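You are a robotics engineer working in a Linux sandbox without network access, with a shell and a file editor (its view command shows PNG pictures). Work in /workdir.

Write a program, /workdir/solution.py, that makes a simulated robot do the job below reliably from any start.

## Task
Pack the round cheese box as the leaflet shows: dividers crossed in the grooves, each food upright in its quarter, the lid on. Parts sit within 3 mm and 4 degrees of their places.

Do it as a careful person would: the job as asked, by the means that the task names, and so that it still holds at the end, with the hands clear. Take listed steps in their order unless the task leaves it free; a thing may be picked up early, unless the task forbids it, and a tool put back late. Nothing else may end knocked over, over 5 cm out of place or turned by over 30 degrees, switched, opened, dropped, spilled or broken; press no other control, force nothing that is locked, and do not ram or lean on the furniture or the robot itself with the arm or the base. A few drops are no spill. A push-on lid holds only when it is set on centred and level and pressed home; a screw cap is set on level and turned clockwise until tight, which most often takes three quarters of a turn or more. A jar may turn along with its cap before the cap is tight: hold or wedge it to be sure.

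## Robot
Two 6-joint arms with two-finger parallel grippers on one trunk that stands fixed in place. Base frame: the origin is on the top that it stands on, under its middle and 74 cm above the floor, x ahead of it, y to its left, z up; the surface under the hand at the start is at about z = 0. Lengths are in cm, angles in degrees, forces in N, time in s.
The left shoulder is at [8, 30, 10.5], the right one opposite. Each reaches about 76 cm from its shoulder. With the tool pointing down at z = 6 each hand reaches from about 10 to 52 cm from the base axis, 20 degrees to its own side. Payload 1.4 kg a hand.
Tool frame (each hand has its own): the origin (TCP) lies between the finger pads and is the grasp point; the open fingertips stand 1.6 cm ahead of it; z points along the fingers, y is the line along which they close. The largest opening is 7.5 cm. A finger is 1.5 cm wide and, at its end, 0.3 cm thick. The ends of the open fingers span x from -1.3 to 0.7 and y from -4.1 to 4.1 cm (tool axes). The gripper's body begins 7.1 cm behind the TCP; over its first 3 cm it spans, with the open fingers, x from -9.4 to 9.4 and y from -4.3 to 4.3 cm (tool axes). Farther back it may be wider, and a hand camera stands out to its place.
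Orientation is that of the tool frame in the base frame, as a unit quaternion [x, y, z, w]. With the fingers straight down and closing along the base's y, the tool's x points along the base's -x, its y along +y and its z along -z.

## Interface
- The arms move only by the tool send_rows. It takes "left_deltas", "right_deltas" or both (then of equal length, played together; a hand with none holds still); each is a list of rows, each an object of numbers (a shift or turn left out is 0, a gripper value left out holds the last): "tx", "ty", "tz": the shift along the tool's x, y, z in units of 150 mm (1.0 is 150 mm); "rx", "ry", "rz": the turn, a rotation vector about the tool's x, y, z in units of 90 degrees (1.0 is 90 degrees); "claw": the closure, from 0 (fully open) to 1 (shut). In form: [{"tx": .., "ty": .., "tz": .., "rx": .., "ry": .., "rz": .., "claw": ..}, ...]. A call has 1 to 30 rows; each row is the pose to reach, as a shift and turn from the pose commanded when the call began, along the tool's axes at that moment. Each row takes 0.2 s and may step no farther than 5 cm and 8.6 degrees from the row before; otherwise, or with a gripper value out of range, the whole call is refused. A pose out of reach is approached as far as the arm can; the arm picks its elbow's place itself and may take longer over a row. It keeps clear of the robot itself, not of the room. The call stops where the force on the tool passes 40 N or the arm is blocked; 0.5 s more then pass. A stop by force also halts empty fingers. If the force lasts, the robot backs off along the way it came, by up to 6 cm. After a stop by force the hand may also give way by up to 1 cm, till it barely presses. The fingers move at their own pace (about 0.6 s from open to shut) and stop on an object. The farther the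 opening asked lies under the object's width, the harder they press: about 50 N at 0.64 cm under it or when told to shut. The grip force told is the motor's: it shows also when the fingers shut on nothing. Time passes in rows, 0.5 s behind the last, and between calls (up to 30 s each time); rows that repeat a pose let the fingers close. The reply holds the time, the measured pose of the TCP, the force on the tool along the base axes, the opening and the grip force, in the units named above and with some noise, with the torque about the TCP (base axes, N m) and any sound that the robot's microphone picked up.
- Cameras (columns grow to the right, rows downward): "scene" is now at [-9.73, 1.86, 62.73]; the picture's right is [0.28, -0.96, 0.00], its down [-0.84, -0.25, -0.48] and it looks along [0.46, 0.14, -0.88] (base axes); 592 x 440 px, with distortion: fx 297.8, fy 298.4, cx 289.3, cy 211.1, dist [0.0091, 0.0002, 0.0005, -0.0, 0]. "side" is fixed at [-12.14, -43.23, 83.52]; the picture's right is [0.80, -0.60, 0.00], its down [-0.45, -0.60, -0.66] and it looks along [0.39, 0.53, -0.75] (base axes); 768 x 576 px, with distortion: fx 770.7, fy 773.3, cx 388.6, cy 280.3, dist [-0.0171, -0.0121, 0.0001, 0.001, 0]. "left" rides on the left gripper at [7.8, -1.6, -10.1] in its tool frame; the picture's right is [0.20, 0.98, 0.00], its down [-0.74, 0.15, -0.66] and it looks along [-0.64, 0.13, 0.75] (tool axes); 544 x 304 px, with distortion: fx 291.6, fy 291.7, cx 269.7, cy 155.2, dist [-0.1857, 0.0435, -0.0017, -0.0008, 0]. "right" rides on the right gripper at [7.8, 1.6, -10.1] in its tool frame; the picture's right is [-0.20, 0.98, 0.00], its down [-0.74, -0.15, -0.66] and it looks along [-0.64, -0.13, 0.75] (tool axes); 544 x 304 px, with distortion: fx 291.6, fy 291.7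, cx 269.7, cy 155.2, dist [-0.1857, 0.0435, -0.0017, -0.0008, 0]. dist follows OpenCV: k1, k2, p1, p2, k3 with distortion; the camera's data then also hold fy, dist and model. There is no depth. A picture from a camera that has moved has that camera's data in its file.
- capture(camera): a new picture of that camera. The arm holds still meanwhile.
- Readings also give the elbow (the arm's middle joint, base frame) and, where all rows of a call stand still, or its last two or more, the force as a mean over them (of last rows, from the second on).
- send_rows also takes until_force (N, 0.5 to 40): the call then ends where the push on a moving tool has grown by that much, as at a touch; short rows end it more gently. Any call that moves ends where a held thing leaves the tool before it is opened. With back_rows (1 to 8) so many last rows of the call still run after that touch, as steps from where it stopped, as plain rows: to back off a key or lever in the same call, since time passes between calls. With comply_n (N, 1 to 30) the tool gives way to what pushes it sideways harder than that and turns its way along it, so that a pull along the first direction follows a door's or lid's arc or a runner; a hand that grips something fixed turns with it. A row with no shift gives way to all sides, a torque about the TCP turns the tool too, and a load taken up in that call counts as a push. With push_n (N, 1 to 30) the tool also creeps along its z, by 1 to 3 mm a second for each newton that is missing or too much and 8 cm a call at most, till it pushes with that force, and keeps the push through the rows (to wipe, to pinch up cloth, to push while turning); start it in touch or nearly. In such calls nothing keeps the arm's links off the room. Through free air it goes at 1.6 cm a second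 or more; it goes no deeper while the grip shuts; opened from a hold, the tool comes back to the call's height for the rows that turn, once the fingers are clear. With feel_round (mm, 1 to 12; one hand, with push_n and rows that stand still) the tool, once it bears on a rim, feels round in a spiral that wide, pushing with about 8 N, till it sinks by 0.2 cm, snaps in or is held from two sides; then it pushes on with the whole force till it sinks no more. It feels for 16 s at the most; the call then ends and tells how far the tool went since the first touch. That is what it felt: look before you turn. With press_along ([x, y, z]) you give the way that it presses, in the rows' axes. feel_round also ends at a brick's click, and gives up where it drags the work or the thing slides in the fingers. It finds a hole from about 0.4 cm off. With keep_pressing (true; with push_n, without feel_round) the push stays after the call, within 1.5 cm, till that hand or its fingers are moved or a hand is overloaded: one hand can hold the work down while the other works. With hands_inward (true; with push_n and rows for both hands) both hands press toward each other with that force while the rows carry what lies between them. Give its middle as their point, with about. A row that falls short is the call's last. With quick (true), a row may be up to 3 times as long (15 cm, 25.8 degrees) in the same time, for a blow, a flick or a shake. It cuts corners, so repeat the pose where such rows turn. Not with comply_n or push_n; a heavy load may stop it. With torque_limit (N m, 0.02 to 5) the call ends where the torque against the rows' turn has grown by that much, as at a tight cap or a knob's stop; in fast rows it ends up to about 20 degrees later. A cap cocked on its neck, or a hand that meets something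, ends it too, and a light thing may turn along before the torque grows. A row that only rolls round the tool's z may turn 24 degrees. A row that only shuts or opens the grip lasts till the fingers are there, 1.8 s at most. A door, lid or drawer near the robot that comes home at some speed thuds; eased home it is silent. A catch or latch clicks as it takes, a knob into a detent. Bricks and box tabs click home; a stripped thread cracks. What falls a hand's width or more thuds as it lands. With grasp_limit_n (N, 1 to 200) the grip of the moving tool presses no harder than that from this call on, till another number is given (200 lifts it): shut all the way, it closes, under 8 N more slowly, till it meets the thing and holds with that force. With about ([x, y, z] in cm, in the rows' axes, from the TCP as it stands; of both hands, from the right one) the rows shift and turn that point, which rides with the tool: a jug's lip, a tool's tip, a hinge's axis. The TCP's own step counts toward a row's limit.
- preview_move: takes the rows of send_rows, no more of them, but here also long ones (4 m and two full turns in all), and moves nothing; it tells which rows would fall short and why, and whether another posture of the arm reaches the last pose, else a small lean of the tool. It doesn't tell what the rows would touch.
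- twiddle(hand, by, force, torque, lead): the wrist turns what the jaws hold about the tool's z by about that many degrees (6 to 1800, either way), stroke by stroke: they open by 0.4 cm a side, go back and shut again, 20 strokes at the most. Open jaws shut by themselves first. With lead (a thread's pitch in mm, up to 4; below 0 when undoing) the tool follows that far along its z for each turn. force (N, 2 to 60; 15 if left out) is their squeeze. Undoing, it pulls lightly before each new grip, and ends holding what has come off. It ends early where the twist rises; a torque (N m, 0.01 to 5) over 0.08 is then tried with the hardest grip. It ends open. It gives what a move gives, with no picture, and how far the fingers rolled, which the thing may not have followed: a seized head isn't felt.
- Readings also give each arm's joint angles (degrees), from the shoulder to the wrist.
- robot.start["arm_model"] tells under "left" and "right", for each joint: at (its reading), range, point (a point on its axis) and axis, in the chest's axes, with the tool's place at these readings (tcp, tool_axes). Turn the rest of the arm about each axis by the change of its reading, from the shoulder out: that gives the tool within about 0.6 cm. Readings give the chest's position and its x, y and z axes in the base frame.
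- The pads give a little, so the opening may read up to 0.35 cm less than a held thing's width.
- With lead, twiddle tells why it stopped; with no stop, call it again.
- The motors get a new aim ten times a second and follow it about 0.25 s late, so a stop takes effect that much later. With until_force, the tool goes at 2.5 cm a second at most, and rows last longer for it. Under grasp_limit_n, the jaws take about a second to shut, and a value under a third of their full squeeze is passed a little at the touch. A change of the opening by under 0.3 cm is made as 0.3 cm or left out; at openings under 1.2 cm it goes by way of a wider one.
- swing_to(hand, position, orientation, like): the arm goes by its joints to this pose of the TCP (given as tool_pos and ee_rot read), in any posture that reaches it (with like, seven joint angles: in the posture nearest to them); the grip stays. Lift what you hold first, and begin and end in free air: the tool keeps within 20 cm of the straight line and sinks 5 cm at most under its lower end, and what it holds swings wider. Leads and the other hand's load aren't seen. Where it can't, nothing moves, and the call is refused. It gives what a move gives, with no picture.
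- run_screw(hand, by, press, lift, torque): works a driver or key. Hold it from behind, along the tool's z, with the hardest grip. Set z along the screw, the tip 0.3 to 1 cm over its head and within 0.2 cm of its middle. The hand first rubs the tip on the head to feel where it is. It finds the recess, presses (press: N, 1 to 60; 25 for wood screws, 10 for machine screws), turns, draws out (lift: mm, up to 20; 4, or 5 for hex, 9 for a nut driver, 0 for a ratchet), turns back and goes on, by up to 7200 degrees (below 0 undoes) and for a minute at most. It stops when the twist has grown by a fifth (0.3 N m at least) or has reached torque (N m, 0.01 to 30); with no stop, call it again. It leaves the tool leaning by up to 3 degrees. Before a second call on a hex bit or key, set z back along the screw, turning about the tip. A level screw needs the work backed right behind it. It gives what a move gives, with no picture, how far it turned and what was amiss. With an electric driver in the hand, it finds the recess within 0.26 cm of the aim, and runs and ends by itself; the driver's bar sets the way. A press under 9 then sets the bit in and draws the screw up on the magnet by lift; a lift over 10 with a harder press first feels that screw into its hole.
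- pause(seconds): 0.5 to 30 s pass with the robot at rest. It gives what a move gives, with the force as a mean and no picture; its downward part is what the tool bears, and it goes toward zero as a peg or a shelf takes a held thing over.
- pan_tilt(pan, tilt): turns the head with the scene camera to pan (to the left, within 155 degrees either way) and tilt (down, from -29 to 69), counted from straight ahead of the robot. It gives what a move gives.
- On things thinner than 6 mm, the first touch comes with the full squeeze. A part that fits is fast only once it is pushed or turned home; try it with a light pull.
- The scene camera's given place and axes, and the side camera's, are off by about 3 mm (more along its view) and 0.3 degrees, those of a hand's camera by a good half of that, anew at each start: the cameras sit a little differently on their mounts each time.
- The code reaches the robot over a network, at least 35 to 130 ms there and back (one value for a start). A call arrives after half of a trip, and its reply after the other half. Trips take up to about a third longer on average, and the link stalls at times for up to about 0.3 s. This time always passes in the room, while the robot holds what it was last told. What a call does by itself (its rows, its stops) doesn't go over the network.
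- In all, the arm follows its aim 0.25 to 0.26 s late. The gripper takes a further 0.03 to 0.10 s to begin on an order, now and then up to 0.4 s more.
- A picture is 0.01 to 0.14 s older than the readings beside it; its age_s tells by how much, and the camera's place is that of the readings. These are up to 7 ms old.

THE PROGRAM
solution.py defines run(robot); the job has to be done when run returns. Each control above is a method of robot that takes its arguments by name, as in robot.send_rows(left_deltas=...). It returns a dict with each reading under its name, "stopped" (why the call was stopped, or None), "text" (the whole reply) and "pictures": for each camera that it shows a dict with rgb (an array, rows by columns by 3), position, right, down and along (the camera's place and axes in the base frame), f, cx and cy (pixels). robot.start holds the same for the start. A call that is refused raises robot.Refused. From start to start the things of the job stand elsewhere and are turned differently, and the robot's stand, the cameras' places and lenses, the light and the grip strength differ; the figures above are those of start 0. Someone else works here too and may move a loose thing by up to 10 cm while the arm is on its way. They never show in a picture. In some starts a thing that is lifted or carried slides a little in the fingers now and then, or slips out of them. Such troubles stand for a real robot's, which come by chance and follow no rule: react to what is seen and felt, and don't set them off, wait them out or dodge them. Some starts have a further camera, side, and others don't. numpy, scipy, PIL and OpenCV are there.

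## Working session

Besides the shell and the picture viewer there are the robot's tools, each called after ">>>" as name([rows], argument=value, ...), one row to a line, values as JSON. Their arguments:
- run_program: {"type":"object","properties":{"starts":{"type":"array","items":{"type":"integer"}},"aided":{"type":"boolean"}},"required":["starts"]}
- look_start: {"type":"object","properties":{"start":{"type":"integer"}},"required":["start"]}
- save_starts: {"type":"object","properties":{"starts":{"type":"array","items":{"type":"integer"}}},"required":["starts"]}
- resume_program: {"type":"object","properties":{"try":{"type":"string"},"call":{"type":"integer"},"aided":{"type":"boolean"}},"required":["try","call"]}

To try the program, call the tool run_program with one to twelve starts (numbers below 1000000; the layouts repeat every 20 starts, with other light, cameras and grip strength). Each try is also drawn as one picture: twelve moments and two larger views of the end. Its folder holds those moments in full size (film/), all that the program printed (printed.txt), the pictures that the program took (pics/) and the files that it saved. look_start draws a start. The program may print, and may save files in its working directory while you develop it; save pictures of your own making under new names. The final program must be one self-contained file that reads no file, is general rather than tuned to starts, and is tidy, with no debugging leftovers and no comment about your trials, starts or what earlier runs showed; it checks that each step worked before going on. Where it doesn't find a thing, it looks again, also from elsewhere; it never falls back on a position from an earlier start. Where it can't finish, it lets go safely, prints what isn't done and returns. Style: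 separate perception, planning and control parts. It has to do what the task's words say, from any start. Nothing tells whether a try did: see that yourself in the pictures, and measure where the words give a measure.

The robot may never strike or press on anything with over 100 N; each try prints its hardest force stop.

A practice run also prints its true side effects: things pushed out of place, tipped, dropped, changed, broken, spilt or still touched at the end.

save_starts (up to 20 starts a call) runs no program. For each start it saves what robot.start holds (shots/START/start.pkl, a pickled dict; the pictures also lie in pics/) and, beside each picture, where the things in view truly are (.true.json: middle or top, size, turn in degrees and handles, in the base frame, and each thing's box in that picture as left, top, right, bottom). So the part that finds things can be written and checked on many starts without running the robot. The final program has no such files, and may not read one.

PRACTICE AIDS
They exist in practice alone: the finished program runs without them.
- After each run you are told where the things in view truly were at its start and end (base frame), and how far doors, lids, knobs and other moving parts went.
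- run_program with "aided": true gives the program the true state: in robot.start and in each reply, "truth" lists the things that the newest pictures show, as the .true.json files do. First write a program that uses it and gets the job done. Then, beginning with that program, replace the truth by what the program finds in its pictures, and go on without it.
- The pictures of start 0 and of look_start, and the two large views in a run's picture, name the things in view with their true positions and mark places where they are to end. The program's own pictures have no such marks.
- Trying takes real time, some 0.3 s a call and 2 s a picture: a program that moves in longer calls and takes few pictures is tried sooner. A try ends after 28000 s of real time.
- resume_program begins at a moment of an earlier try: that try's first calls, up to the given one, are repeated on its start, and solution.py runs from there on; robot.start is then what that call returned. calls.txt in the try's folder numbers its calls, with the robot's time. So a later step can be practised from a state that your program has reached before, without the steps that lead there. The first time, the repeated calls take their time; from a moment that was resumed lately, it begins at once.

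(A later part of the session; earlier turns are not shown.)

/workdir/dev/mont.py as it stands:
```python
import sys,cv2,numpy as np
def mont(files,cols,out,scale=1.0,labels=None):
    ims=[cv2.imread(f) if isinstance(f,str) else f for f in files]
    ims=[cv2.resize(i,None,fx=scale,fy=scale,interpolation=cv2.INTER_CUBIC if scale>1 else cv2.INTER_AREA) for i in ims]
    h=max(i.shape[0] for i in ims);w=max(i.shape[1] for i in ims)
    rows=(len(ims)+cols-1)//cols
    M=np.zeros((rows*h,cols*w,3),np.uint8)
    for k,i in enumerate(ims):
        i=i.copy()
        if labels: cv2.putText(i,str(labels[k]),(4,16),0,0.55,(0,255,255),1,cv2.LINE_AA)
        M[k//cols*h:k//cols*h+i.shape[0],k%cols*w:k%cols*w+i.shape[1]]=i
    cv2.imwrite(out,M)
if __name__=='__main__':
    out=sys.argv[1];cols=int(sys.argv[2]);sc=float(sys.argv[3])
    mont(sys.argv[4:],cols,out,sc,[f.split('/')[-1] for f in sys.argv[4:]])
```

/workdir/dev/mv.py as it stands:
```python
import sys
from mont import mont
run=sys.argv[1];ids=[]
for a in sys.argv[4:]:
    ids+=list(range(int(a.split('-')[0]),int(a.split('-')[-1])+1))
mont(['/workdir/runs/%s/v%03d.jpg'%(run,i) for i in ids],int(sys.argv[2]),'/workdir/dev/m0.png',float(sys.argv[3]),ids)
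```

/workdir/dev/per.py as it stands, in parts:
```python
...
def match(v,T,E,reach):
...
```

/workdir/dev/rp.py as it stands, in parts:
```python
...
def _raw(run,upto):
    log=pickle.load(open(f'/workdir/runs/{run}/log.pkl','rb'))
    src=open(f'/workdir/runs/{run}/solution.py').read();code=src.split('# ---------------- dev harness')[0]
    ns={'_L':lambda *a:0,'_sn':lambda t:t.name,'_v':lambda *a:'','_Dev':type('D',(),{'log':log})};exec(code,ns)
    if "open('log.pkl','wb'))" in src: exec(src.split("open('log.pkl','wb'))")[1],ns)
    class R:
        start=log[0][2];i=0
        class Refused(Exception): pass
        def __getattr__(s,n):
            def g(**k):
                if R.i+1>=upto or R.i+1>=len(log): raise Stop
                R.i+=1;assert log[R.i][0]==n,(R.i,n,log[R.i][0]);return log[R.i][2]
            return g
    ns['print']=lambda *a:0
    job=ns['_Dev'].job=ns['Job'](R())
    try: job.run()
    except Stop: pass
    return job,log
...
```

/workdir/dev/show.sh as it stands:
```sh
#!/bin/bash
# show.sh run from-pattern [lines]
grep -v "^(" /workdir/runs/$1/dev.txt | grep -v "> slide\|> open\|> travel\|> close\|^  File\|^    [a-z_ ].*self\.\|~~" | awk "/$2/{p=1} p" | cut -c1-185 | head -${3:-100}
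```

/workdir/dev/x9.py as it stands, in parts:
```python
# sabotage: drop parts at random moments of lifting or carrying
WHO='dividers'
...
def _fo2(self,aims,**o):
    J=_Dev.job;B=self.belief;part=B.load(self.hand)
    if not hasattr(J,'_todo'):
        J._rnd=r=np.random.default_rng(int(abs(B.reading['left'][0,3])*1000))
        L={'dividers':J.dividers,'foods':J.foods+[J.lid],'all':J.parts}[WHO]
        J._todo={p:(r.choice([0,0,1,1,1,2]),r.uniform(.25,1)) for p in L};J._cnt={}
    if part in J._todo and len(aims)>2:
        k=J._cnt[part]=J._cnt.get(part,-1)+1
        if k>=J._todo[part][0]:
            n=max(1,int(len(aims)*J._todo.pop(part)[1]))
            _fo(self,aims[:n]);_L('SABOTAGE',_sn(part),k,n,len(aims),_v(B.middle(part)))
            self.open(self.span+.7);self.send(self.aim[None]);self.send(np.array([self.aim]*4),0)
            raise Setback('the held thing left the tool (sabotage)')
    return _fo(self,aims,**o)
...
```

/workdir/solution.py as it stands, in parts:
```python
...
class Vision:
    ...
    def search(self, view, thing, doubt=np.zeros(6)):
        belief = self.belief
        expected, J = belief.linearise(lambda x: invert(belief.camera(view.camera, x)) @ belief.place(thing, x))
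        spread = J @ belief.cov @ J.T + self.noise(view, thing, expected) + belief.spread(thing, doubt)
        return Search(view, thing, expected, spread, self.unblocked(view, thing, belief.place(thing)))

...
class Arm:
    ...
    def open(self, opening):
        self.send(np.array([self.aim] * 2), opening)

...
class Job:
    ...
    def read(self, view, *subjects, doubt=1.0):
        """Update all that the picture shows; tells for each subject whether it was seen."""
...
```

View /workdir/dev/m0.png

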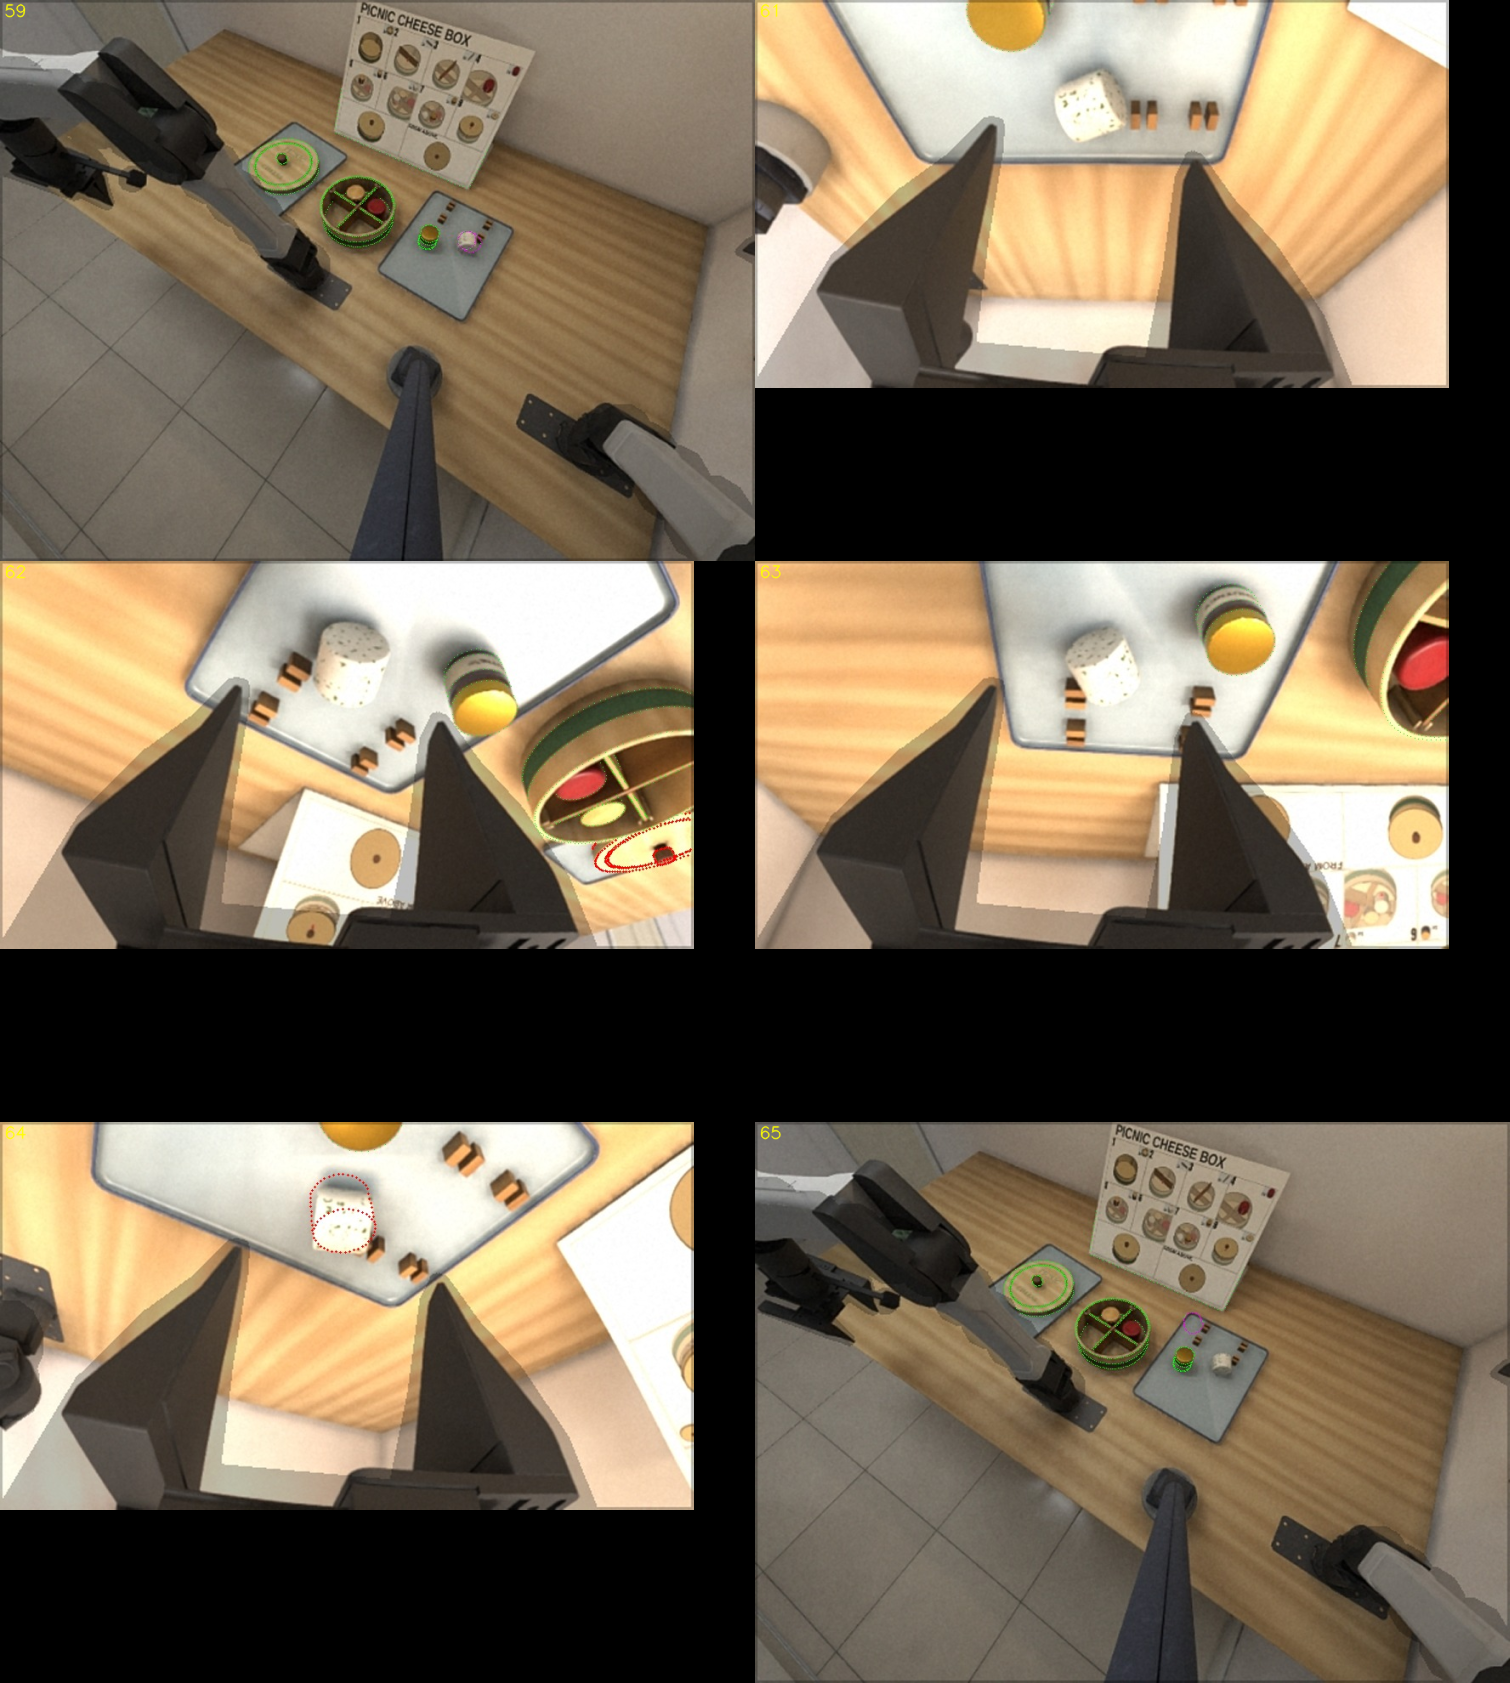

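```bash
cd /workdir/dev; cat > so.py <<'EOF'
import re,glob,sys
for f in sorted(glob.glob('/workdir/runs/*/dev.txt')):
    L=open(f).read().split('\n')
    if any('SABOTAGE' in l for l in L) or 'sabotage' in open(f.replace('dev.txt','solution.py')).read().lower(): continue
    for i,l in enumerate(L):
        if 'SETBACK' in l and ('left the tool' in l or 'slipped' in l):
            ctx=[x.strip()[2:30] for x in L[:i] if re.match(r'\s*> (take|carry|pass_on|place_)',x)][-1]
            row=[x for x in L[:i] if ' rows' in x][-1]
            loc=[x for x in L[i:] if 'LOCATE' in x and 'False' not in x][:2]
            print(f.split('/')[3],ctx,'|',re.search(r'(\d+) rows',row)[1],re.search(r'row \d+',l) and re.search(r'row \d+',l)[0],'z',re.search(r'rd \[\S+ \S+ (\S+)\]',row)[1],'|',loc and loc[-1].strip()[7:][:120])
EOF
python so.py; for r in 174 180; do grep -n "SETBACK\|LOCATE\|PACKED" ../runs/024_start$r/dev.txt | cut -c1-160; done
```

```text
011_start25 place_food goat [0.00 0.00 0 | 8 row 8 z 11.77 | []
012_start42 place_fitting lid [0.00 0.00 | 30 row 6 z 13.99 | []
012_start43 place_food jar [0.00 0.00 0. | 8 row 7 z 10.22 | []
018_start123 take jar right [-0.95 0.00 4 | 10 row 9 z 12.50 | jar [35.62 -14.20 2.52][0.60 -0.80 -0.01] est [24.52 6.04 2.54] tilt90.3 err [0.07 0.14 0.02] tilt90
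018_start125 take cheddar right [-1.08 0. | 10 row 8 z 12.11 | cheddar [24.32 -20.82 2.26][-0.00 -0.00 1.00] est [31.34 -3.63 2.32] tilt0.1 err [0.02 0.02 -0.03] tilt0
023_start151 take jar right [-0.95 0.00 4 | 10 row 9 z 12.97 | jar [29.59 -5.81 2.54][0.00 -0.00 1.00] est [22.77 3.50 2.51] tilt0.2 err [0.04 0.16 -0.05] tilt0
024_start174 take crackers left [0.39 0.0 | 10 row 9 z 12.34 | crackers [21.00 -5.75 2.43][0.00 -0.00 1.00] est [21.33 -4.57 2.46] tilt0.1 err [-0.01 0.12 -0.06] tilt0
024_start174 take lid left [-0.55 0.00 3. | 10 row 6 z 9.22 | lid [27.33 39.74 2.57][0.01 -0.00 1.00] est [-24.60 -3.29 2.56] tilt0.3 err [0.03 -0.38 0.20] tilt0
024_start179 take goat left [-0.95 0.00 3 | 10 row 9 z 12.08 | goat [38.62 14.85 2.94][0.75 0.38 -0.55] est [13.60 14.61 2.98] tilt123.1 err [-11.60 5.83 0.46] tilt91
024_start180 take jar right [-0.95 0.00 4 | 10 row 8 z 12.15 | jar [28.15 -7.52 2.54][0.00 0.00 1.00] est [19.46 -10.35 2.52] tilt0.1 err [0.20 0.09 -0.06] tilt0
146: PACKED A [0.00 -0.00 0.00] est [0.00 0.00 2.70] tilt0.0 yaw0.0 err [0.00 -0.00 0.00] tilt0
234: PACKED B [0.00 -0.00 0.00] est [-0.00 0.00 2.70] tilt0.0 yaw90.0 err [-0.09 -0.11 -0.00] tilt180
295:  PACKED cheddar [0.11 0.00 0.00] est [3.15 3.20 2.36] tilt0.0 err [-0.11 -0.08 -0.04] tilt0
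335:    SETBACK the left hand was stopped: stopped in row 9 (left hand): the held thing left the tool; the commanded pose is now the measured one
345:    LOCATE crackers [20.65 -5.69 2.89][0.06 -0.00 1.00] est [21.31 -4.93 2.93] tilt3.3 err [-0.03 -0.25 0.41] tilt0
366:       LOCATE crackers [21.00 -5.75 2.43][0.00 -0.00 1.00] est [21.33 -4.57 2.46] tilt0.1 err [-0.01 0.12 -0.06] tilt0
430:  PACKED crackers [0.04 0.00 0.01] est [-3.21 3.25 2.53] tilt0.0 err [-0.12 -0.02 -0.07] tilt0
459:     SETBACK the goat cheese is not where it was expected
472:    LOCATE goat [20.59 -12.41 3.01][0.18 0.17 0.97] est [27.98 -4.20 3.08] tilt14.3 err [0.22 -0.65 0.84] tilt0
493:       LOCATE goat [21.36 -12.32 2.15][0.00 0.00 1.00] est [27.80 -3.43 2.22] tilt0.1 err [0.04 0.12 -0.03] tilt0
557:  PACKED goat [0.07 0.00 0.02] est [-3.28 -3.19 2.25] tilt0.0 err [0.05 0.05 -0.04] tilt0
639:  PACKED jar [0.12 0.01 0.01] est [3.23 -3.13 2.64] tilt0.0 err [-0.04 0.02 -0.06] tilt0
690:   SETBACK the left hand was stopped: stopped in row 6 (left hand): the held thing left the tool; the commanded pose is now the measured one
699:    LOCATE lid [27.84 40.02 1.92][-0.00 -0.01 1.00] est [-24.94 -2.84 1.90] tilt0.5 err [-0.31 0.07 -0.45] tilt0
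720:      LOCATE lid [27.33 39.74 2.57][0.01 -0.00 1.00] est [-24.60 -3.29 2.56] tilt0.3 err [0.03 -0.38 0.20] tilt0
785: PACKED lid [0.09 0.00 0.31] est [-0.06 -0.06 6.50] tilt0.3 err [-0.04 -0.14 0.10] tilt0
142: PACKED A [0.00 0.00 0.00] est [0.00 -0.00 2.70] tilt0.0 yaw0.0 err [0.08 -0.05 -0.00] tilt0
229: PACKED B [0.00 0.00 0.00] est [0.00 0.00 2.70] tilt0.0 yaw90.0 err [-0.00 -0.00 0.00] tilt180
292:  PACKED cheddar [0.18 -0.00 0.00] est [3.11 3.14 2.36] tilt0.0 err [0.09 -0.03 -0.03] tilt0
366:  PACKED crackers [0.05 0.00 0.00] est [-3.28 3.28 2.53] tilt0.0 err [0.05 -0.05 -0.08] tilt0
447:  PACKED goat [0.07 0.01 0.01] est [-3.26 -3.18 2.26] tilt0.0 err [0.11 0.02 -0.05] tilt0
498:    SETBACK the right hand was stopped: stopped in row 8 (right hand): the held thing left the tool; the commanded pose is now the measured one
507:    LOCATE jar [28.49 -7.55 2.25][-0.13 -0.00 0.99] est [19.65 -10.07 2.24] tilt7.2 err [0.39 0.37 -0.34] tilt0
528:       LOCATE jar [28.15 -7.52 2.54][0.00 0.00 1.00] est [19.46 -10.35 2.52] tilt0.1 err [0.20 0.09 -0.06] tilt0
591:  PACKED jar [0.13 0.00 0.00] est [3.20 -3.13 2.64] tilt0.0 err [0.05 0.11 -0.06] tilt0
682: PACKED lid [0.16 0.06 0.33] est [-0.12 -0.09 6.56] tilt0.3 err [0.01 -0.04 0.16] tilt0
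```

```bash
cd /workdir/dev; ./show.sh 024_start177 "pack goat" 24 | cut -c1-170;  ./show.sh 024_start172 "place_divider A" 70 | grep -v "^ *#" | cut -c1-170
```

```text
  > pack goat
   > pick goat
     #137 t302 l 25 rows   rd [29.92 52.62 13.30]y7.4 p6.8 r2.0 F [-5 -4 -5] w 7.46 0.0  
     #138 t307 l 24 rows   rd [-4.23 66.01 14.61]y108.5 p15.7 r2.0 F [0 0 1] w 7.46 0.0  
    > take goat right [-0.80 0.00 3.59]y0.0 p30.0 r0.0  4.9066955752565855
      #139 t310 r 12 rows  0.0 rd [32.42 -21.67 9.69]y14.7 p33.4 r0.6 F [-1 0 0] w 7.5 0.0  
     PIC 56 right #140
       obs jar FAIL n96 q0.06 c0.07 off [-0.03 -0.04 -0.03] [-0.0 0.0 0.0] est [23.12 1.62 2.57] tilt0.1 err [-4.77 2.38 -0.03] tilt0
       obs goat ok n54 q0.71 c0.63 off [-0.19 -0.02 -0.00] [-0.0 -0.1 -0.0] est [33.09 0.57 2.15] tilt0.1 err [0.04 0.04 -0.05] tilt0
      #141 t312 r 4 rows  0.22666666666666657 rd [32.38 -21.75 6.95]y14.8 p33.0 r0.9 F [4 2 2] w 5.72 0.1  
     PIC 57 right #142
       obs jar FAIL n101 q0.08 c0.12 off [-0.02 -0.00 0.07] [0.0 0.1 -0.0] est [23.12 1.62 2.57] tilt0.1 err [-4.98 2.29 -0.03] tilt0
       obs goat ok n70 q0.78 c0.56 off [-0.02 -0.10 0.00] [0.1 -0.1 -0.0] est [33.10 0.57 2.15] tilt0.1 err [0.05 0.04 -0.05] tilt0
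     > settle [33.00 -21.99 6.18]y15.6 p30.0 r0.0 0.20000000000000007
       settled [0.10 0.15 0.15] [-0.3 -0.3 0.1]
      #143 t314 r 6 rows   rd [34.41 -21.03 6.80]y13.9 p39.2 r2.0 F [-2 -0 8] w 5.72 0.0  
     > settle [33.00 -21.99 3.98]y15.6 p30.0 r0.0 0.13
       #144 t316 r 3 rows   rd [34.35 -20.93 6.79]y14.1 p39.1 r2.0 F [-2 -2 9] w 5.72 0.1  
       #145 t317 r 3 rows   rd [34.35 -21.00 6.74]y14.0 p39.2 r1.9 F [-2 -1 13] w 5.72 0.1  
       #146 t318 r 2 rows   rd [34.50 -21.01 6.65]y14.0 p39.6 r1.9 F [-3 -2 14] w 5.72 0.1  
       #147 t319 r 2 rows   rd [34.50 -20.94 6.53]y14.5 p39.2 r1.7 F [-4 -2 12] w 5.72 0.1  
       #148 t320 r 2 rows   rd [34.55 -21.04 6.65]y14.5 p39.5 r1.5 F [-3 0 15] w 5.72 0.1  
       #149 t321 r 2 rows   rd [34.57 -21.07 6.66]y14.3 p39.5 r1.6 F [-2 -1 14] w 5.72 0.0  
       #150 t322 r 2 rows   rd [34.68 -21.19 6.68]y14.6 p39.7 r0.6 F [-2 -2 13] w 5.7 0.1  
  > place_divider A [0.00 0.00 0.00]y180.0 p0.0 r180.0
   > carry A [23.74 29.26 0.51]y94.8 p-0.0 r180.0 box
    PIC 13 left #35
      obs box ok n209 q0.96 c0.91 off [-0.14 -0.03 0.04] [-0.0 0.1 0.2] est [23.74 29.27 2.81] tilt0.0 yaw-85.2 TRUE [23.2 29.5 2.8] yaw-85.0
      obs A ok n30 q0.90 cnan off [0.12 0.05 0.08] [-0.1 -2.0 0.1] est [0.22 -0.11 10.69] tilt0.7 yaw0.1 err [0.03 0.10 -0.31] tilt5
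   PIC 14 scene #36
     obs box ok n259 q0.63 c0.81 off [-0.01 0.03 -0.16] [-0.0 -0.1 0.1] est [23.74 29.29 2.81] tilt0.0 yaw-85.3 TRUE [23.2 29.5 2.8] yaw-85.0
   > witness A
    PIC 15 scene #37
      obs A ok n92 q0.76 c0.92 off [0.45 -0.30 0.69] [0.0 -3.3 0.4] est [0.26 -0.11 10.79] tilt2.3 yaw0.1 err [0.08 0.10 -0.21] tilt5
   > enter A [0.00 0.00 0.00]y180.0 p0.0 r180.0 scene
    PIC 16 scene #38
      obs box ok n257 q0.63 c0.82 off [-0.04 0.05 -0.17] [-0.0 -0.1 0.1] est [23.73 29.29 2.81] tilt0.0 yaw-85.3 TRUE [23.2 29.5 2.8] yaw-85.0
      obs A ok n91 q0.78 c0.91 off [0.37 -0.31 0.61] [0.0 -1.8 0.4] est [0.34 -0.11 10.94] tilt4.1 yaw0.2 err [0.15 0.10 -0.06] tilt5
    > line_up A [0.00 0.00 0.00]y180.0 p0.0 r180.0 scene
     PIC 17 left #40
       obs box ok n231 q0.95 c0.89 off [0.01 -0.05 -0.01] [-0.1 0.1 -0.1] est [23.72 29.28 2.81] tilt0.0 yaw-85.3 TRUE [23.2 29.5 2.8] yaw-85.0
       obs A ok n29 q0.99 cnan off [0.00 0.01 0.04] [-0.2 -0.2 -0.0] est [0.09 0.07 7.45] tilt0.6 yaw-0.1 err [0.18 0.06 -0.05] tilt1
     PIC 18 scene #41
       obs box ok n238 q0.60 c0.82 off [0.05 -0.03 0.03] [0.0 -0.1 0.5] est [23.73 29.28 2.81] tilt0.0 yaw-85.2 TRUE [23.2 29.5 2.8] yaw-85.0
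       obs A ok n82 q0.90 c0.91 off [-0.23 0.09 -0.17] [0.1 -1.5 -0.0] est [-0.01 0.06 7.47] tilt1.2 yaw-0.1 err [0.09 0.05 -0.03] tilt1
     > settle [23.93 26.80 9.23]y-85.3 p10.1 r0.1 0.07
       settled [-0.03 0.00 -0.06] [0.4 -0.1 0.0]
    PIC 19 left #45
      obs box ok n239 q0.95 c0.89 off [-0.02 0.00 0.04] [0.0 0.0 0.1] est [23.73 29.28 2.81] tilt0.0 yaw-85.2 TRUE [23.2 29.5 2.8] yaw-85.0
      obs A ok n29 q0.99 cnan off [0.00 0.01 0.01] [-0.2 -0.1 -0.0] est [0.02 0.05 6.12] tilt0.5 yaw-0.1 err [0.02 0.05 0.02] tilt0
    PIC 20 scene #46
      obs box ok n232 q0.63 c0.79 off [0.05 -0.03 0.03] [0.0 -0.1 0.4] est [23.72 29.28 2.81] tilt0.0 yaw-85.2 TRUE [23.2 29.5 2.8] yaw-85.0
      obs A ok n77 q0.86 c0.91 off [-0.18 0.05 -0.05] [0.0 0.2 -0.0] est [-0.02 0.05 6.13] tilt0.4 yaw-0.1 err [-0.02 0.05 0.03] tilt0
   > push [23.93 26.75 4.41]y-85.3 p10.1 r0.2 5
   PIC 21 left #48
     obs box ok n243 q0.94 c0.82 off [-0.01 -0.05 0.00] [-0.1 0.1 0.0] est [23.72 29.28 2.81] tilt0.0 yaw-85.3 TRUE [23.2 29.5 2.8] yaw-85.0
     obs A ok n28 q0.89 cnan off [-0.08 0.01 -0.06] [-0.2 1.4 -0.1] est [0.12 -0.02 2.62] tilt0.5 yaw0.3 err [0.02 -0.01 -0.08] tilt0
   > let_go A box
   > confirm left A
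    PIC 22 left #52
      obs box ok n323 q0.89 c0.86 off [-0.18 0.02 0.01] [0.0 0.3 0.2] est [23.72 29.28 2.81] tilt0.0 yaw-85.2 TRUE [23.2 29.5 2.8] yaw-85.0
      obs cheddar FAIL n16 q0.13 c0.11 off [0.06 0.03 -0.05] [-0.0 0.0 -0.0] est [31.38 -11.01 2.25] tilt0.0 err [-0.03 -0.16 -0.05] tilt0
      obs A ok n75 q0.94 c0.78 off [0.08 0.15 -0.20] [3.1 -0.1 0.1] est [0.04 0.00 2.53] tilt3.0 yaw0.1 err [-0.06 0.01 -0.17] tilt0
    SETBACK the divider with its notch up is not home
> work
 > withdraw
 > survey
  PIC 23 scene #55
 > pack A
  > pick A
   > take A left [2.46 0.00 3.89]y0.0 p5.0 r0.0  4.871070730594116
    PIC 24 left #58
      obs B FAIL n56 q0.42 c0.51 off [0.01 -0.04 -0.01] [-0.0 0.0 -0.1] est [27.40 9.97 2.56] tilt0.0 yaw-2.8 err [0.07 -0.09 -0.03] tilt180
      obs A ok n62 q1.00 c0.88 off [0.02 -0.08 0.07] [-3.2 -0.0 0.1] est [0.06 0.03 2.58] tilt0.2 yaw0.2 err [-0.04 0.04 -0.12] tilt0
    PIC 25 left #60
      obs A ok n66 q1.00 c0.89 off [-0.00 -0.00 -0.16] [-0.3 0.2 0.1] est [0.07 0.04 2.43] tilt0.4 yaw0.3 err [-0.03 0.05 -0.27] tilt0
    > settle [23.83 26.74 7.13]y-84.9 p4.9 r-0.4 0.25
      settled [0.07 -0.00 0.08] [-0.4 -0.6 0.4]
    > settle [23.99 26.75 4.12]y-84.9 p4.9 r-0.4 0.13
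```

```bash
cd /workdir/dev; grep -n "SETBACK" -B3 ../runs/024_start172/dev.txt | grep "obs A\|PIC" | cut -c1-170; python mv.py 024_start172 2 1.0 22 24; cp m0.png m1.png; python mv.py 024_start177 2 1.0 56 57; python - <<'EOF'
import cv2,numpy as np
cv2.imwrite('m0.png',np.vstack([cv2.imread('m1.png'),cv2.imread('m0.png')]))
EOF
cat > bs.py <<'EOF'
"bystander failures in plain runs"
import re,glob,sys
for f in sorted(sum([glob.glob('/workdir/runs/%s*/dev.txt'%p) for p in sys.argv[1:]],[])):
    if '156' in f or '179' in f: continue
    for l in open(f):
        m=re.match(r'\s*PIC (\d+) (\w+)',l)
        if m: cam=m[2];pic=m[1]
        m=re.match(r'\s*obs (\w+) FAIL n(\d+) q([\d.]+) c([\w.]+).*?(err \[(.*?)\]|$)',l)
        if m and float(m[3])<.35 and not float(m[4])>.35: print(f.split('/')[3],pic,cam,m[1],'n',m[2],'q',m[3],'c',m[4],m[6])
EOF
python bs.py 018 023 024 | awk '{print}' | head -90
```

```text
148-      obs A ok n75 q0.94 c0.78 off [0.08 0.15 -0.20] [3.1 -0.1 0.1] est [0.04 0.00 2.53] tilt3.0 yaw0.1 err [-0.06 0.01 -0.17] tilt0
237-    PIC 37 left #85
239-      obs A ok n75 q0.96 c0.80 off [0.01 0.17 -0.27] [2.7 -0.0 0.0] est [-0.01 0.02 2.46] tilt2.6 yaw0.0 err [-0.01 0.02 -0.24] tilt0
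328-      obs A ok n75 q0.96 c0.81 off [-0.01 0.18 -0.26] [2.9 0.0 -0.0] est [-0.02 0.02 2.46] tilt2.8 yaw0.0 err [-0.02 0.02 -0.24] tilt0
018_start123 15 scene goat n 29 q 0.31 c 0.23 0.03 0.16 -0.04
018_start123 77 scene jar n 18 q 0.22 c nan 0.04 0.01 -0.05
018_start125 10 right lid n 49 q 0.08 c nan -0.08 -0.07 0.01
018_start125 37 right lid n 21 q 0.30 c nan -0.08 -0.13 0.02
018_start125 73 scene jar n 17 q 0.06 c 0.28 0.04 0.10 -0.05
018_start125 76 left box n 31 q 0.00 c nan None
018_start126 64 scene jar n 16 q 0.31 c 0.35 0.04 0.03 -0.05
018_start127 36 left jar n 79 q 0.11 c 0.17 -3.24 3.19 -0.05
018_start127 37 left jar n 44 q 0.00 c 0.19 -3.24 3.19 -0.05
018_start127 38 left jar n 93 q 0.08 c 0.08 -3.24 3.19 -0.05
018_start127 44 left jar n 27 q 0.19 c 0.01 -3.23 3.19 -0.05
018_start127 46 left jar n 83 q 0.05 c 0.15 -3.23 3.19 -0.05
018_start127 47 left jar n 59 q 0.09 c 0.16 -3.23 3.19 -0.05
018_start127 49 left jar n 31 q 0.20 c nan -3.23 3.19 -0.05
018_start127 50 left jar n 98 q 0.04 c 0.09 -3.23 3.19 -0.05
018_start127 64 scene jar n 27 q 0.22 c nan -0.07 -0.08 -0.06
018_start128 23 scene goat n 21 q 0.21 c 0.26 -0.07 -0.09 -0.04
018_start129 64 scene jar n 21 q 0.30 c 0.23 -0.05 0.00 -0.05
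018_start130 19 right jar n 107 q 0.08 c 0.12 -8.74 -0.94 -0.06
018_start130 20 right jar n 104 q 0.10 c 0.15 -8.74 -0.94 -0.06
018_start130 21 right jar n 104 q 0.03 c 0.09 -8.73 -0.94 -0.06
018_start130 22 right jar n 38 q 0.00 c nan -8.73 -0.94 -0.06
018_start130 23 scene jar n 104 q 0.02 c 0.15 -8.72 -0.94 -0.07
018_start130 25 scene jar n 89 q 0.00 c 0.19 -8.72 -0.94 -0.07
018_start130 29 right jar n 66 q 0.05 c 0.18 -8.71 -1.11 -0.07
018_start130 30 right jar n 40 q 0.04 c nan -8.71 -1.10 -0.07
018_start130 31 right jar n 107 q 0.11 c 0.07 -8.71 -1.10 -0.07
018_start130 36 left jar n 89 q 0.06 c 0.12 -8.69 -1.04 -0.07
018_start130 37 left jar n 68 q 0.04 c 0.15 -8.70 -1.05 -0.07
018_start130 38 left jar n 104 q 0.05 c 0.07 -8.70 -1.04 -0.07
018_start130 43 right jar n 104 q 0.03 c 0.11 -8.68 -1.04 -0.07
018_start130 44 right jar n 104 q 0.05 c 0.17 -8.69 -1.04 -0.07
018_start130 45 right jar n 88 q 0.04 c 0.07 -8.69 -1.04 -0.07
018_start130 50 right jar n 98 q 0.04 c 0.08 -8.66 -0.94 -0.07
018_start131 32 left jar n 107 q 0.03 c 0.09 -5.23 4.22 -0.05
018_start131 33 left jar n 107 q 0.03 c 0.08 -5.23 4.21 -0.04
018_start131 34 left jar n 107 q 0.11 c 0.04 -5.23 4.22 -0.05
018_start131 35 left jar n 107 q 0.06 c 0.08 -5.23 4.21 -0.04
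018_start131 36 left jar n 87 q 0.02 c 0.09 -5.22 4.22 -0.04
018_start131 37 left jar n 88 q 0.00 c 0.09 -5.22 4.22 -0.04
018_start131 38 left jar n 104 q 0.00 c 0.08 -5.22 4.22 -0.04
018_start131 43 right jar n 104 q 0.05 c 0.13 -5.21 4.22 -0.04
018_start131 44 right jar n 97 q 0.14 c 0.12 -5.21 4.21 -0.04
018_start131 45 right jar n 104 q 0.08 c 0.10 -5.22 4.21 -0.03
018_start131 45 right lid n 37 q 0.32 c nan 0.00 -0.13 0.02
018_start131 50 right jar n 101 q 0.12 c 0.12 -5.23 4.21 -0.04
018_start131 51 scene jar n 107 q 0.00 c 0.11 -5.23 4.21 -0.04
023_start150 81 scene jar n 16 q 0.19 c 0.27 -0.02 0.04 -0.05
023_start151 55 right goat n 60 q 0.13 c 0.18 5.86 -3.74 -0.06
023_start152 71 scene jar n 20 q 0.30 c nan -0.05 0.05 -0.05
023_start155 15 scene goat n 57 q 0.31 c 0.27 0.04 0.16 -0.04
023_start157 88 scene jar n 17 q 0.29 c 0.26 0.08 -0.02 -0.05
023_start167 82 scene jar n 28 q 0.25 c nan -0.05 -0.07 -0.05
023_start168 14 scene goat n 24 q 0.29 c 0.26 -0.05 -0.01 -0.04
023_start168 15 scene goat n 26 q 0.27 c 0.25 -0.05 -0.01 -0.04
023_start168 16 scene goat n 28 q 0.25 c 0.26 -0.05 0.00 -0.04
023_start168 28 scene goat n 30 q 0.24 c 0.22 0.02 -0.02 -0.04
023_start168 36 right cheddar n 45 q 0.26 c 0.16 4.32 -4.38 -0.03
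024_start170 83 left box n 28 q 0.00 c nan None
024_start171 6 left crackers n 104 q 0.18 c 0.17 0.05 0.21 -0.07
024_start171 6 left goat n 44 q 0.27 c 0.18 0.06 0.27 -0.05
024_start171 6 left lid n 101 q 0.13 c nan 0.08 -0.13 0.01
024_start171 8 left jar n 53 q 0.19 c 0.14 0.24 0.27 -0.06
024_start171 35 left crackers n 46 q 0.19 c nan 0.20 0.38 -0.06
024_start171 35 left jar n 21 q 0.19 c nan 0.17 0.42 -0.06
024_start171 39 left crackers n 99 q 0.15 c 0.33 0.70 -0.40 -0.06
024_start171 40 left crackers n 67 q 0.09 c 0.24 0.66 -0.35 -0.06
024_start171 40 left goat n 52 q 0.31 c 0.33 0.65 -0.24 -0.03
024_start171 41 left crackers n 21 q 0.05 c nan 0.62 -0.31 -0.06
024_start171 41 left goat n 49 q 0.31 c 0.31 0.62 -0.20 -0.03
024_start171 41 left jar n 107 q 0.32 c 0.18 0.60 -0.28 -0.06
024_start171 42 left crackers n 65 q 0.10 c 0.24 0.64 -0.32 -0.06
024_start171 42 left goat n 51 q 0.19 c 0.34 0.63 -0.20 -0.03
024_start171 44 left crackers n 33 q 0.06 c nan 0.26 -0.08 -0.06
024_start171 44 left goat n 38 q 0.23 c 0.15 0.26 0.04 -0.03
024_start171 44 left lid n 97 q 0.21 c nan 0.22 -0.31 0.00
024_start171 46 left crackers n 72 q 0.10 c 0.34 0.37 -0.28 -0.06
024_start171 47 left crackers n 40 q 0.03 c nan 0.41 -0.31 -0.06
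024_start171 49 left crackers n 92 q 0.12 c 0.34 0.42 -0.31 -0.06
024_start171 50 left crackers n 68 q 0.10 c 0.26 0.44 -0.32 -0.06
024_start171 51 left crackers n 20 q 0.08 c nan 0.45 -0.33 -0.06
024_start171 51 left goat n 49 q 0.22 c 0.31 0.45 -0.23 -0.03
024_start171 51 left jar n 104 q 0.28 c 0.29 0.43 -0.29 -0.06
024_start171 53 left lid n 148 q 0.23 c 0.29 0.39 -0.53 0.01
024_start171 54 left crackers n 17 q 0.13 c nan 0.41 -0.32 -0.05
024_start171 54 left goat n 25 q 0.14 c 0.28 0.41 -0.21 -0.03
024_start171 54 left lid n 98 q 0.15 c nan 0.37 -0.53 0.01
024_start171 60 left lid n 298 q 0.19 c 0.30 0.41 -0.02 0.02
024_start171 61 left lid n 230 q 0.26 c 0.24 0.31 -0.04 0.01
024_start171 62 left lid n 271 q 0.19 c 0.29 0.32 -0.06 0.01
```

View /workdir/dev/m0.png

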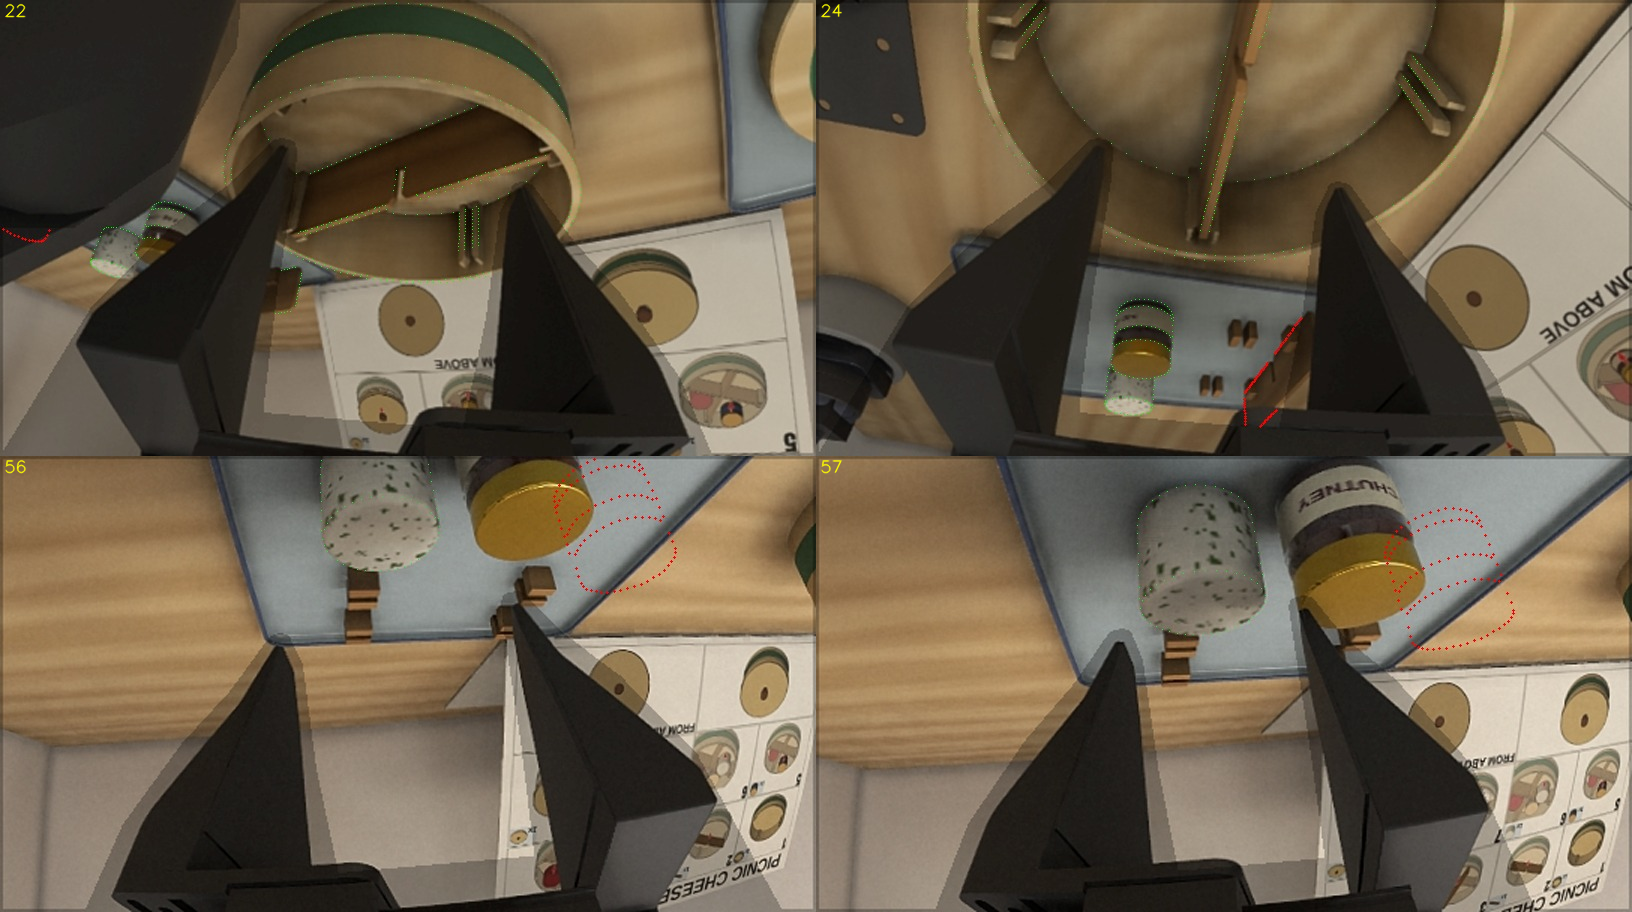

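```bash
cd /workdir/dev; ./show.sh 024_start171 "calibrate left" 40 | grep -v "^ *#" | cut -c1-170; tail -10 ../runs/024_start171/dev.txt;  python mv.py 024_start171 2 1.0 6 7 8 40
```

```text
 > calibrate left
  PIC 6 left #17
    obs box ok n278 q0.90 c0.95 off [1.17 -0.79 0.23] [0.3 -4.9 12.8] est [28.13 17.06 2.80] tilt0.0 yaw-93.9 TRUE [27.5 17.1 2.8] yaw-94.0
    obs cheddar FAIL n40 q0.36 c0.07 off [0.11 0.58 -0.11] [-0.1 -0.1 0.4] est [34.28 -5.94 2.25] tilt0.0 err [0.08 0.25 -0.04] tilt0
    obs crackers FAIL n104 q0.18 c0.17 off [-0.10 -0.09 0.04] [-0.0 0.0 -0.1] est [24.31 -7.06 2.42] tilt0.0 err [0.05 0.21 -0.07] tilt0
    obs goat FAIL n44 q0.27 c0.18 off [-0.02 0.06 -0.03] [0.1 0.1 0.1] est [33.27 2.73 2.13] tilt0.0 err [0.06 0.27 -0.05] tilt0
    obs jar FAIL n67 q0.23 c0.44 off [-0.05 -0.34 0.05] [0.2 0.0 -0.3] est [23.31 1.55 2.52] tilt0.0 err [0.05 0.17 -0.06] tilt0
    obs lid FAIL n101 q0.13 cnan off [0.04 0.05 0.06] [0.1 0.0 -0.1] est [-22.70 -1.18 2.42] tilt0.1 err [0.08 -0.13 0.01] tilt0
  PIC 7 left #19
    obs box ok n260 q0.94 c0.91 off [-0.41 -0.12 -0.26] [-1.3 -0.1 -6.9] est [28.33 17.34 2.80] tilt0.0 yaw-100.3 TRUE [27.5 17.1 2.8] yaw-94.0
    obs lid FAIL n329 q0.24 c0.36 off [0.60 0.50 -0.04] [0.0 0.0 -0.7] est [-22.13 -3.92 2.42] tilt0.1 err [0.39 -0.33 0.01] tilt0
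  PIC 8 left #21
    obs box ok n309 q0.95 c0.88 off [-0.06 0.12 0.11] [1.6 -0.3 0.2] est [28.08 17.28 2.80] tilt0.0 yaw-99.7 TRUE [27.5 17.1 2.8] yaw-94.0
    obs A FAIL n96 q0.36 c0.54 off [-0.01 0.15 0.01] [-0.0 -0.1 0.8] est [26.58 12.43 2.59] tilt0.1 yaw12.8 err [0.25 0.30 0.01] tilt0
    obs B FAIL n80 q0.39 c0.50 off [0.02 0.33 0.08] [0.0 -0.1 0.6] est [25.59 16.72 2.57] tilt0.0 yaw12.8 err [0.21 0.19 -0.01] tilt180
    obs crackers FAIL n18 q0.39 cnan off [0.06 0.12 0.00] [-0.1 -0.0 0.1] est [25.12 -4.45 2.41] tilt0.0 err [0.26 0.31 -0.07] tilt0
    obs jar FAIL n53 q0.19 c0.14 off [0.30 -0.12 -0.20] [0.1 0.1 -0.2] est [23.24 4.01 2.52] tilt0.1 err [0.24 0.27 -0.06] tilt0
 > pack A
  > pick A
   > take A right [-3.28 0.00 3.75]y0.0 p25.0 r0.0  4.792255275316011
    PIC 9 right #25
      obs lid FAIL n127 q0.43 c0.60 off [-0.03 -0.02 -0.01] [0.0 -0.1 0.0] est [-22.21 -3.54 2.42] tilt0.1 err [0.35 -0.19 0.01] tilt0
      obs A ok n105 q0.95 c0.64 off [0.13 0.03 -0.01] [0.2 -0.0 0.1] est [26.58 12.38 2.61] tilt0.0 yaw-167.4 err [0.25 0.25 0.02] tilt0
    PIC 10 right #27
      obs A ok n113 q0.82 c0.68 off [0.00 -0.01 -0.00] [0.0 -0.0 -0.2] est [26.55 12.38 2.62] tilt0.0 yaw-167.5 err [0.21 0.26 0.02] tilt0
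    > settle [36.00 -14.24 7.16]y92.8 p25.0 r0.0 0.25
      settled [-0.01 -0.09 -0.03] [-0.1 0.3 -0.2]
    > settle [36.00 -14.24 4.16]y92.8 p25.0 r0.0 0.13
      settled [0.04 0.04 0.05] [-0.1 0.2 -0.0]
('left', 'offset') [-1.04 -0.67 0.14 2.66 1.43 8.70]
('left', 'flex') [-0.00 0.16 0.21 1.05 1.16 0.50]
('left', 'play') [0.00 -0.00 -0.00 -0.00 -0.00 -0.00]
('left', 'shift') [2.22 -0.42 0.33]
('left', 'mount') [0.12 -0.03 -0.06 0.10 -0.29 -0.14]
('right', 'offset') [0.51 -0.23 -0.78 1.16 -2.57 -2.20]
('right', 'flex') [-0.00 0.10 0.18 0.69 0.80 0.50]
('right', 'play') [0.00 0.00 0.00 -0.00 0.00 -0.00]
('right', 'shift') [1.13 0.26 0.09]
('right', 'mount') [0.05 -0.10 0.14 0.03 0.10 0.10]
```

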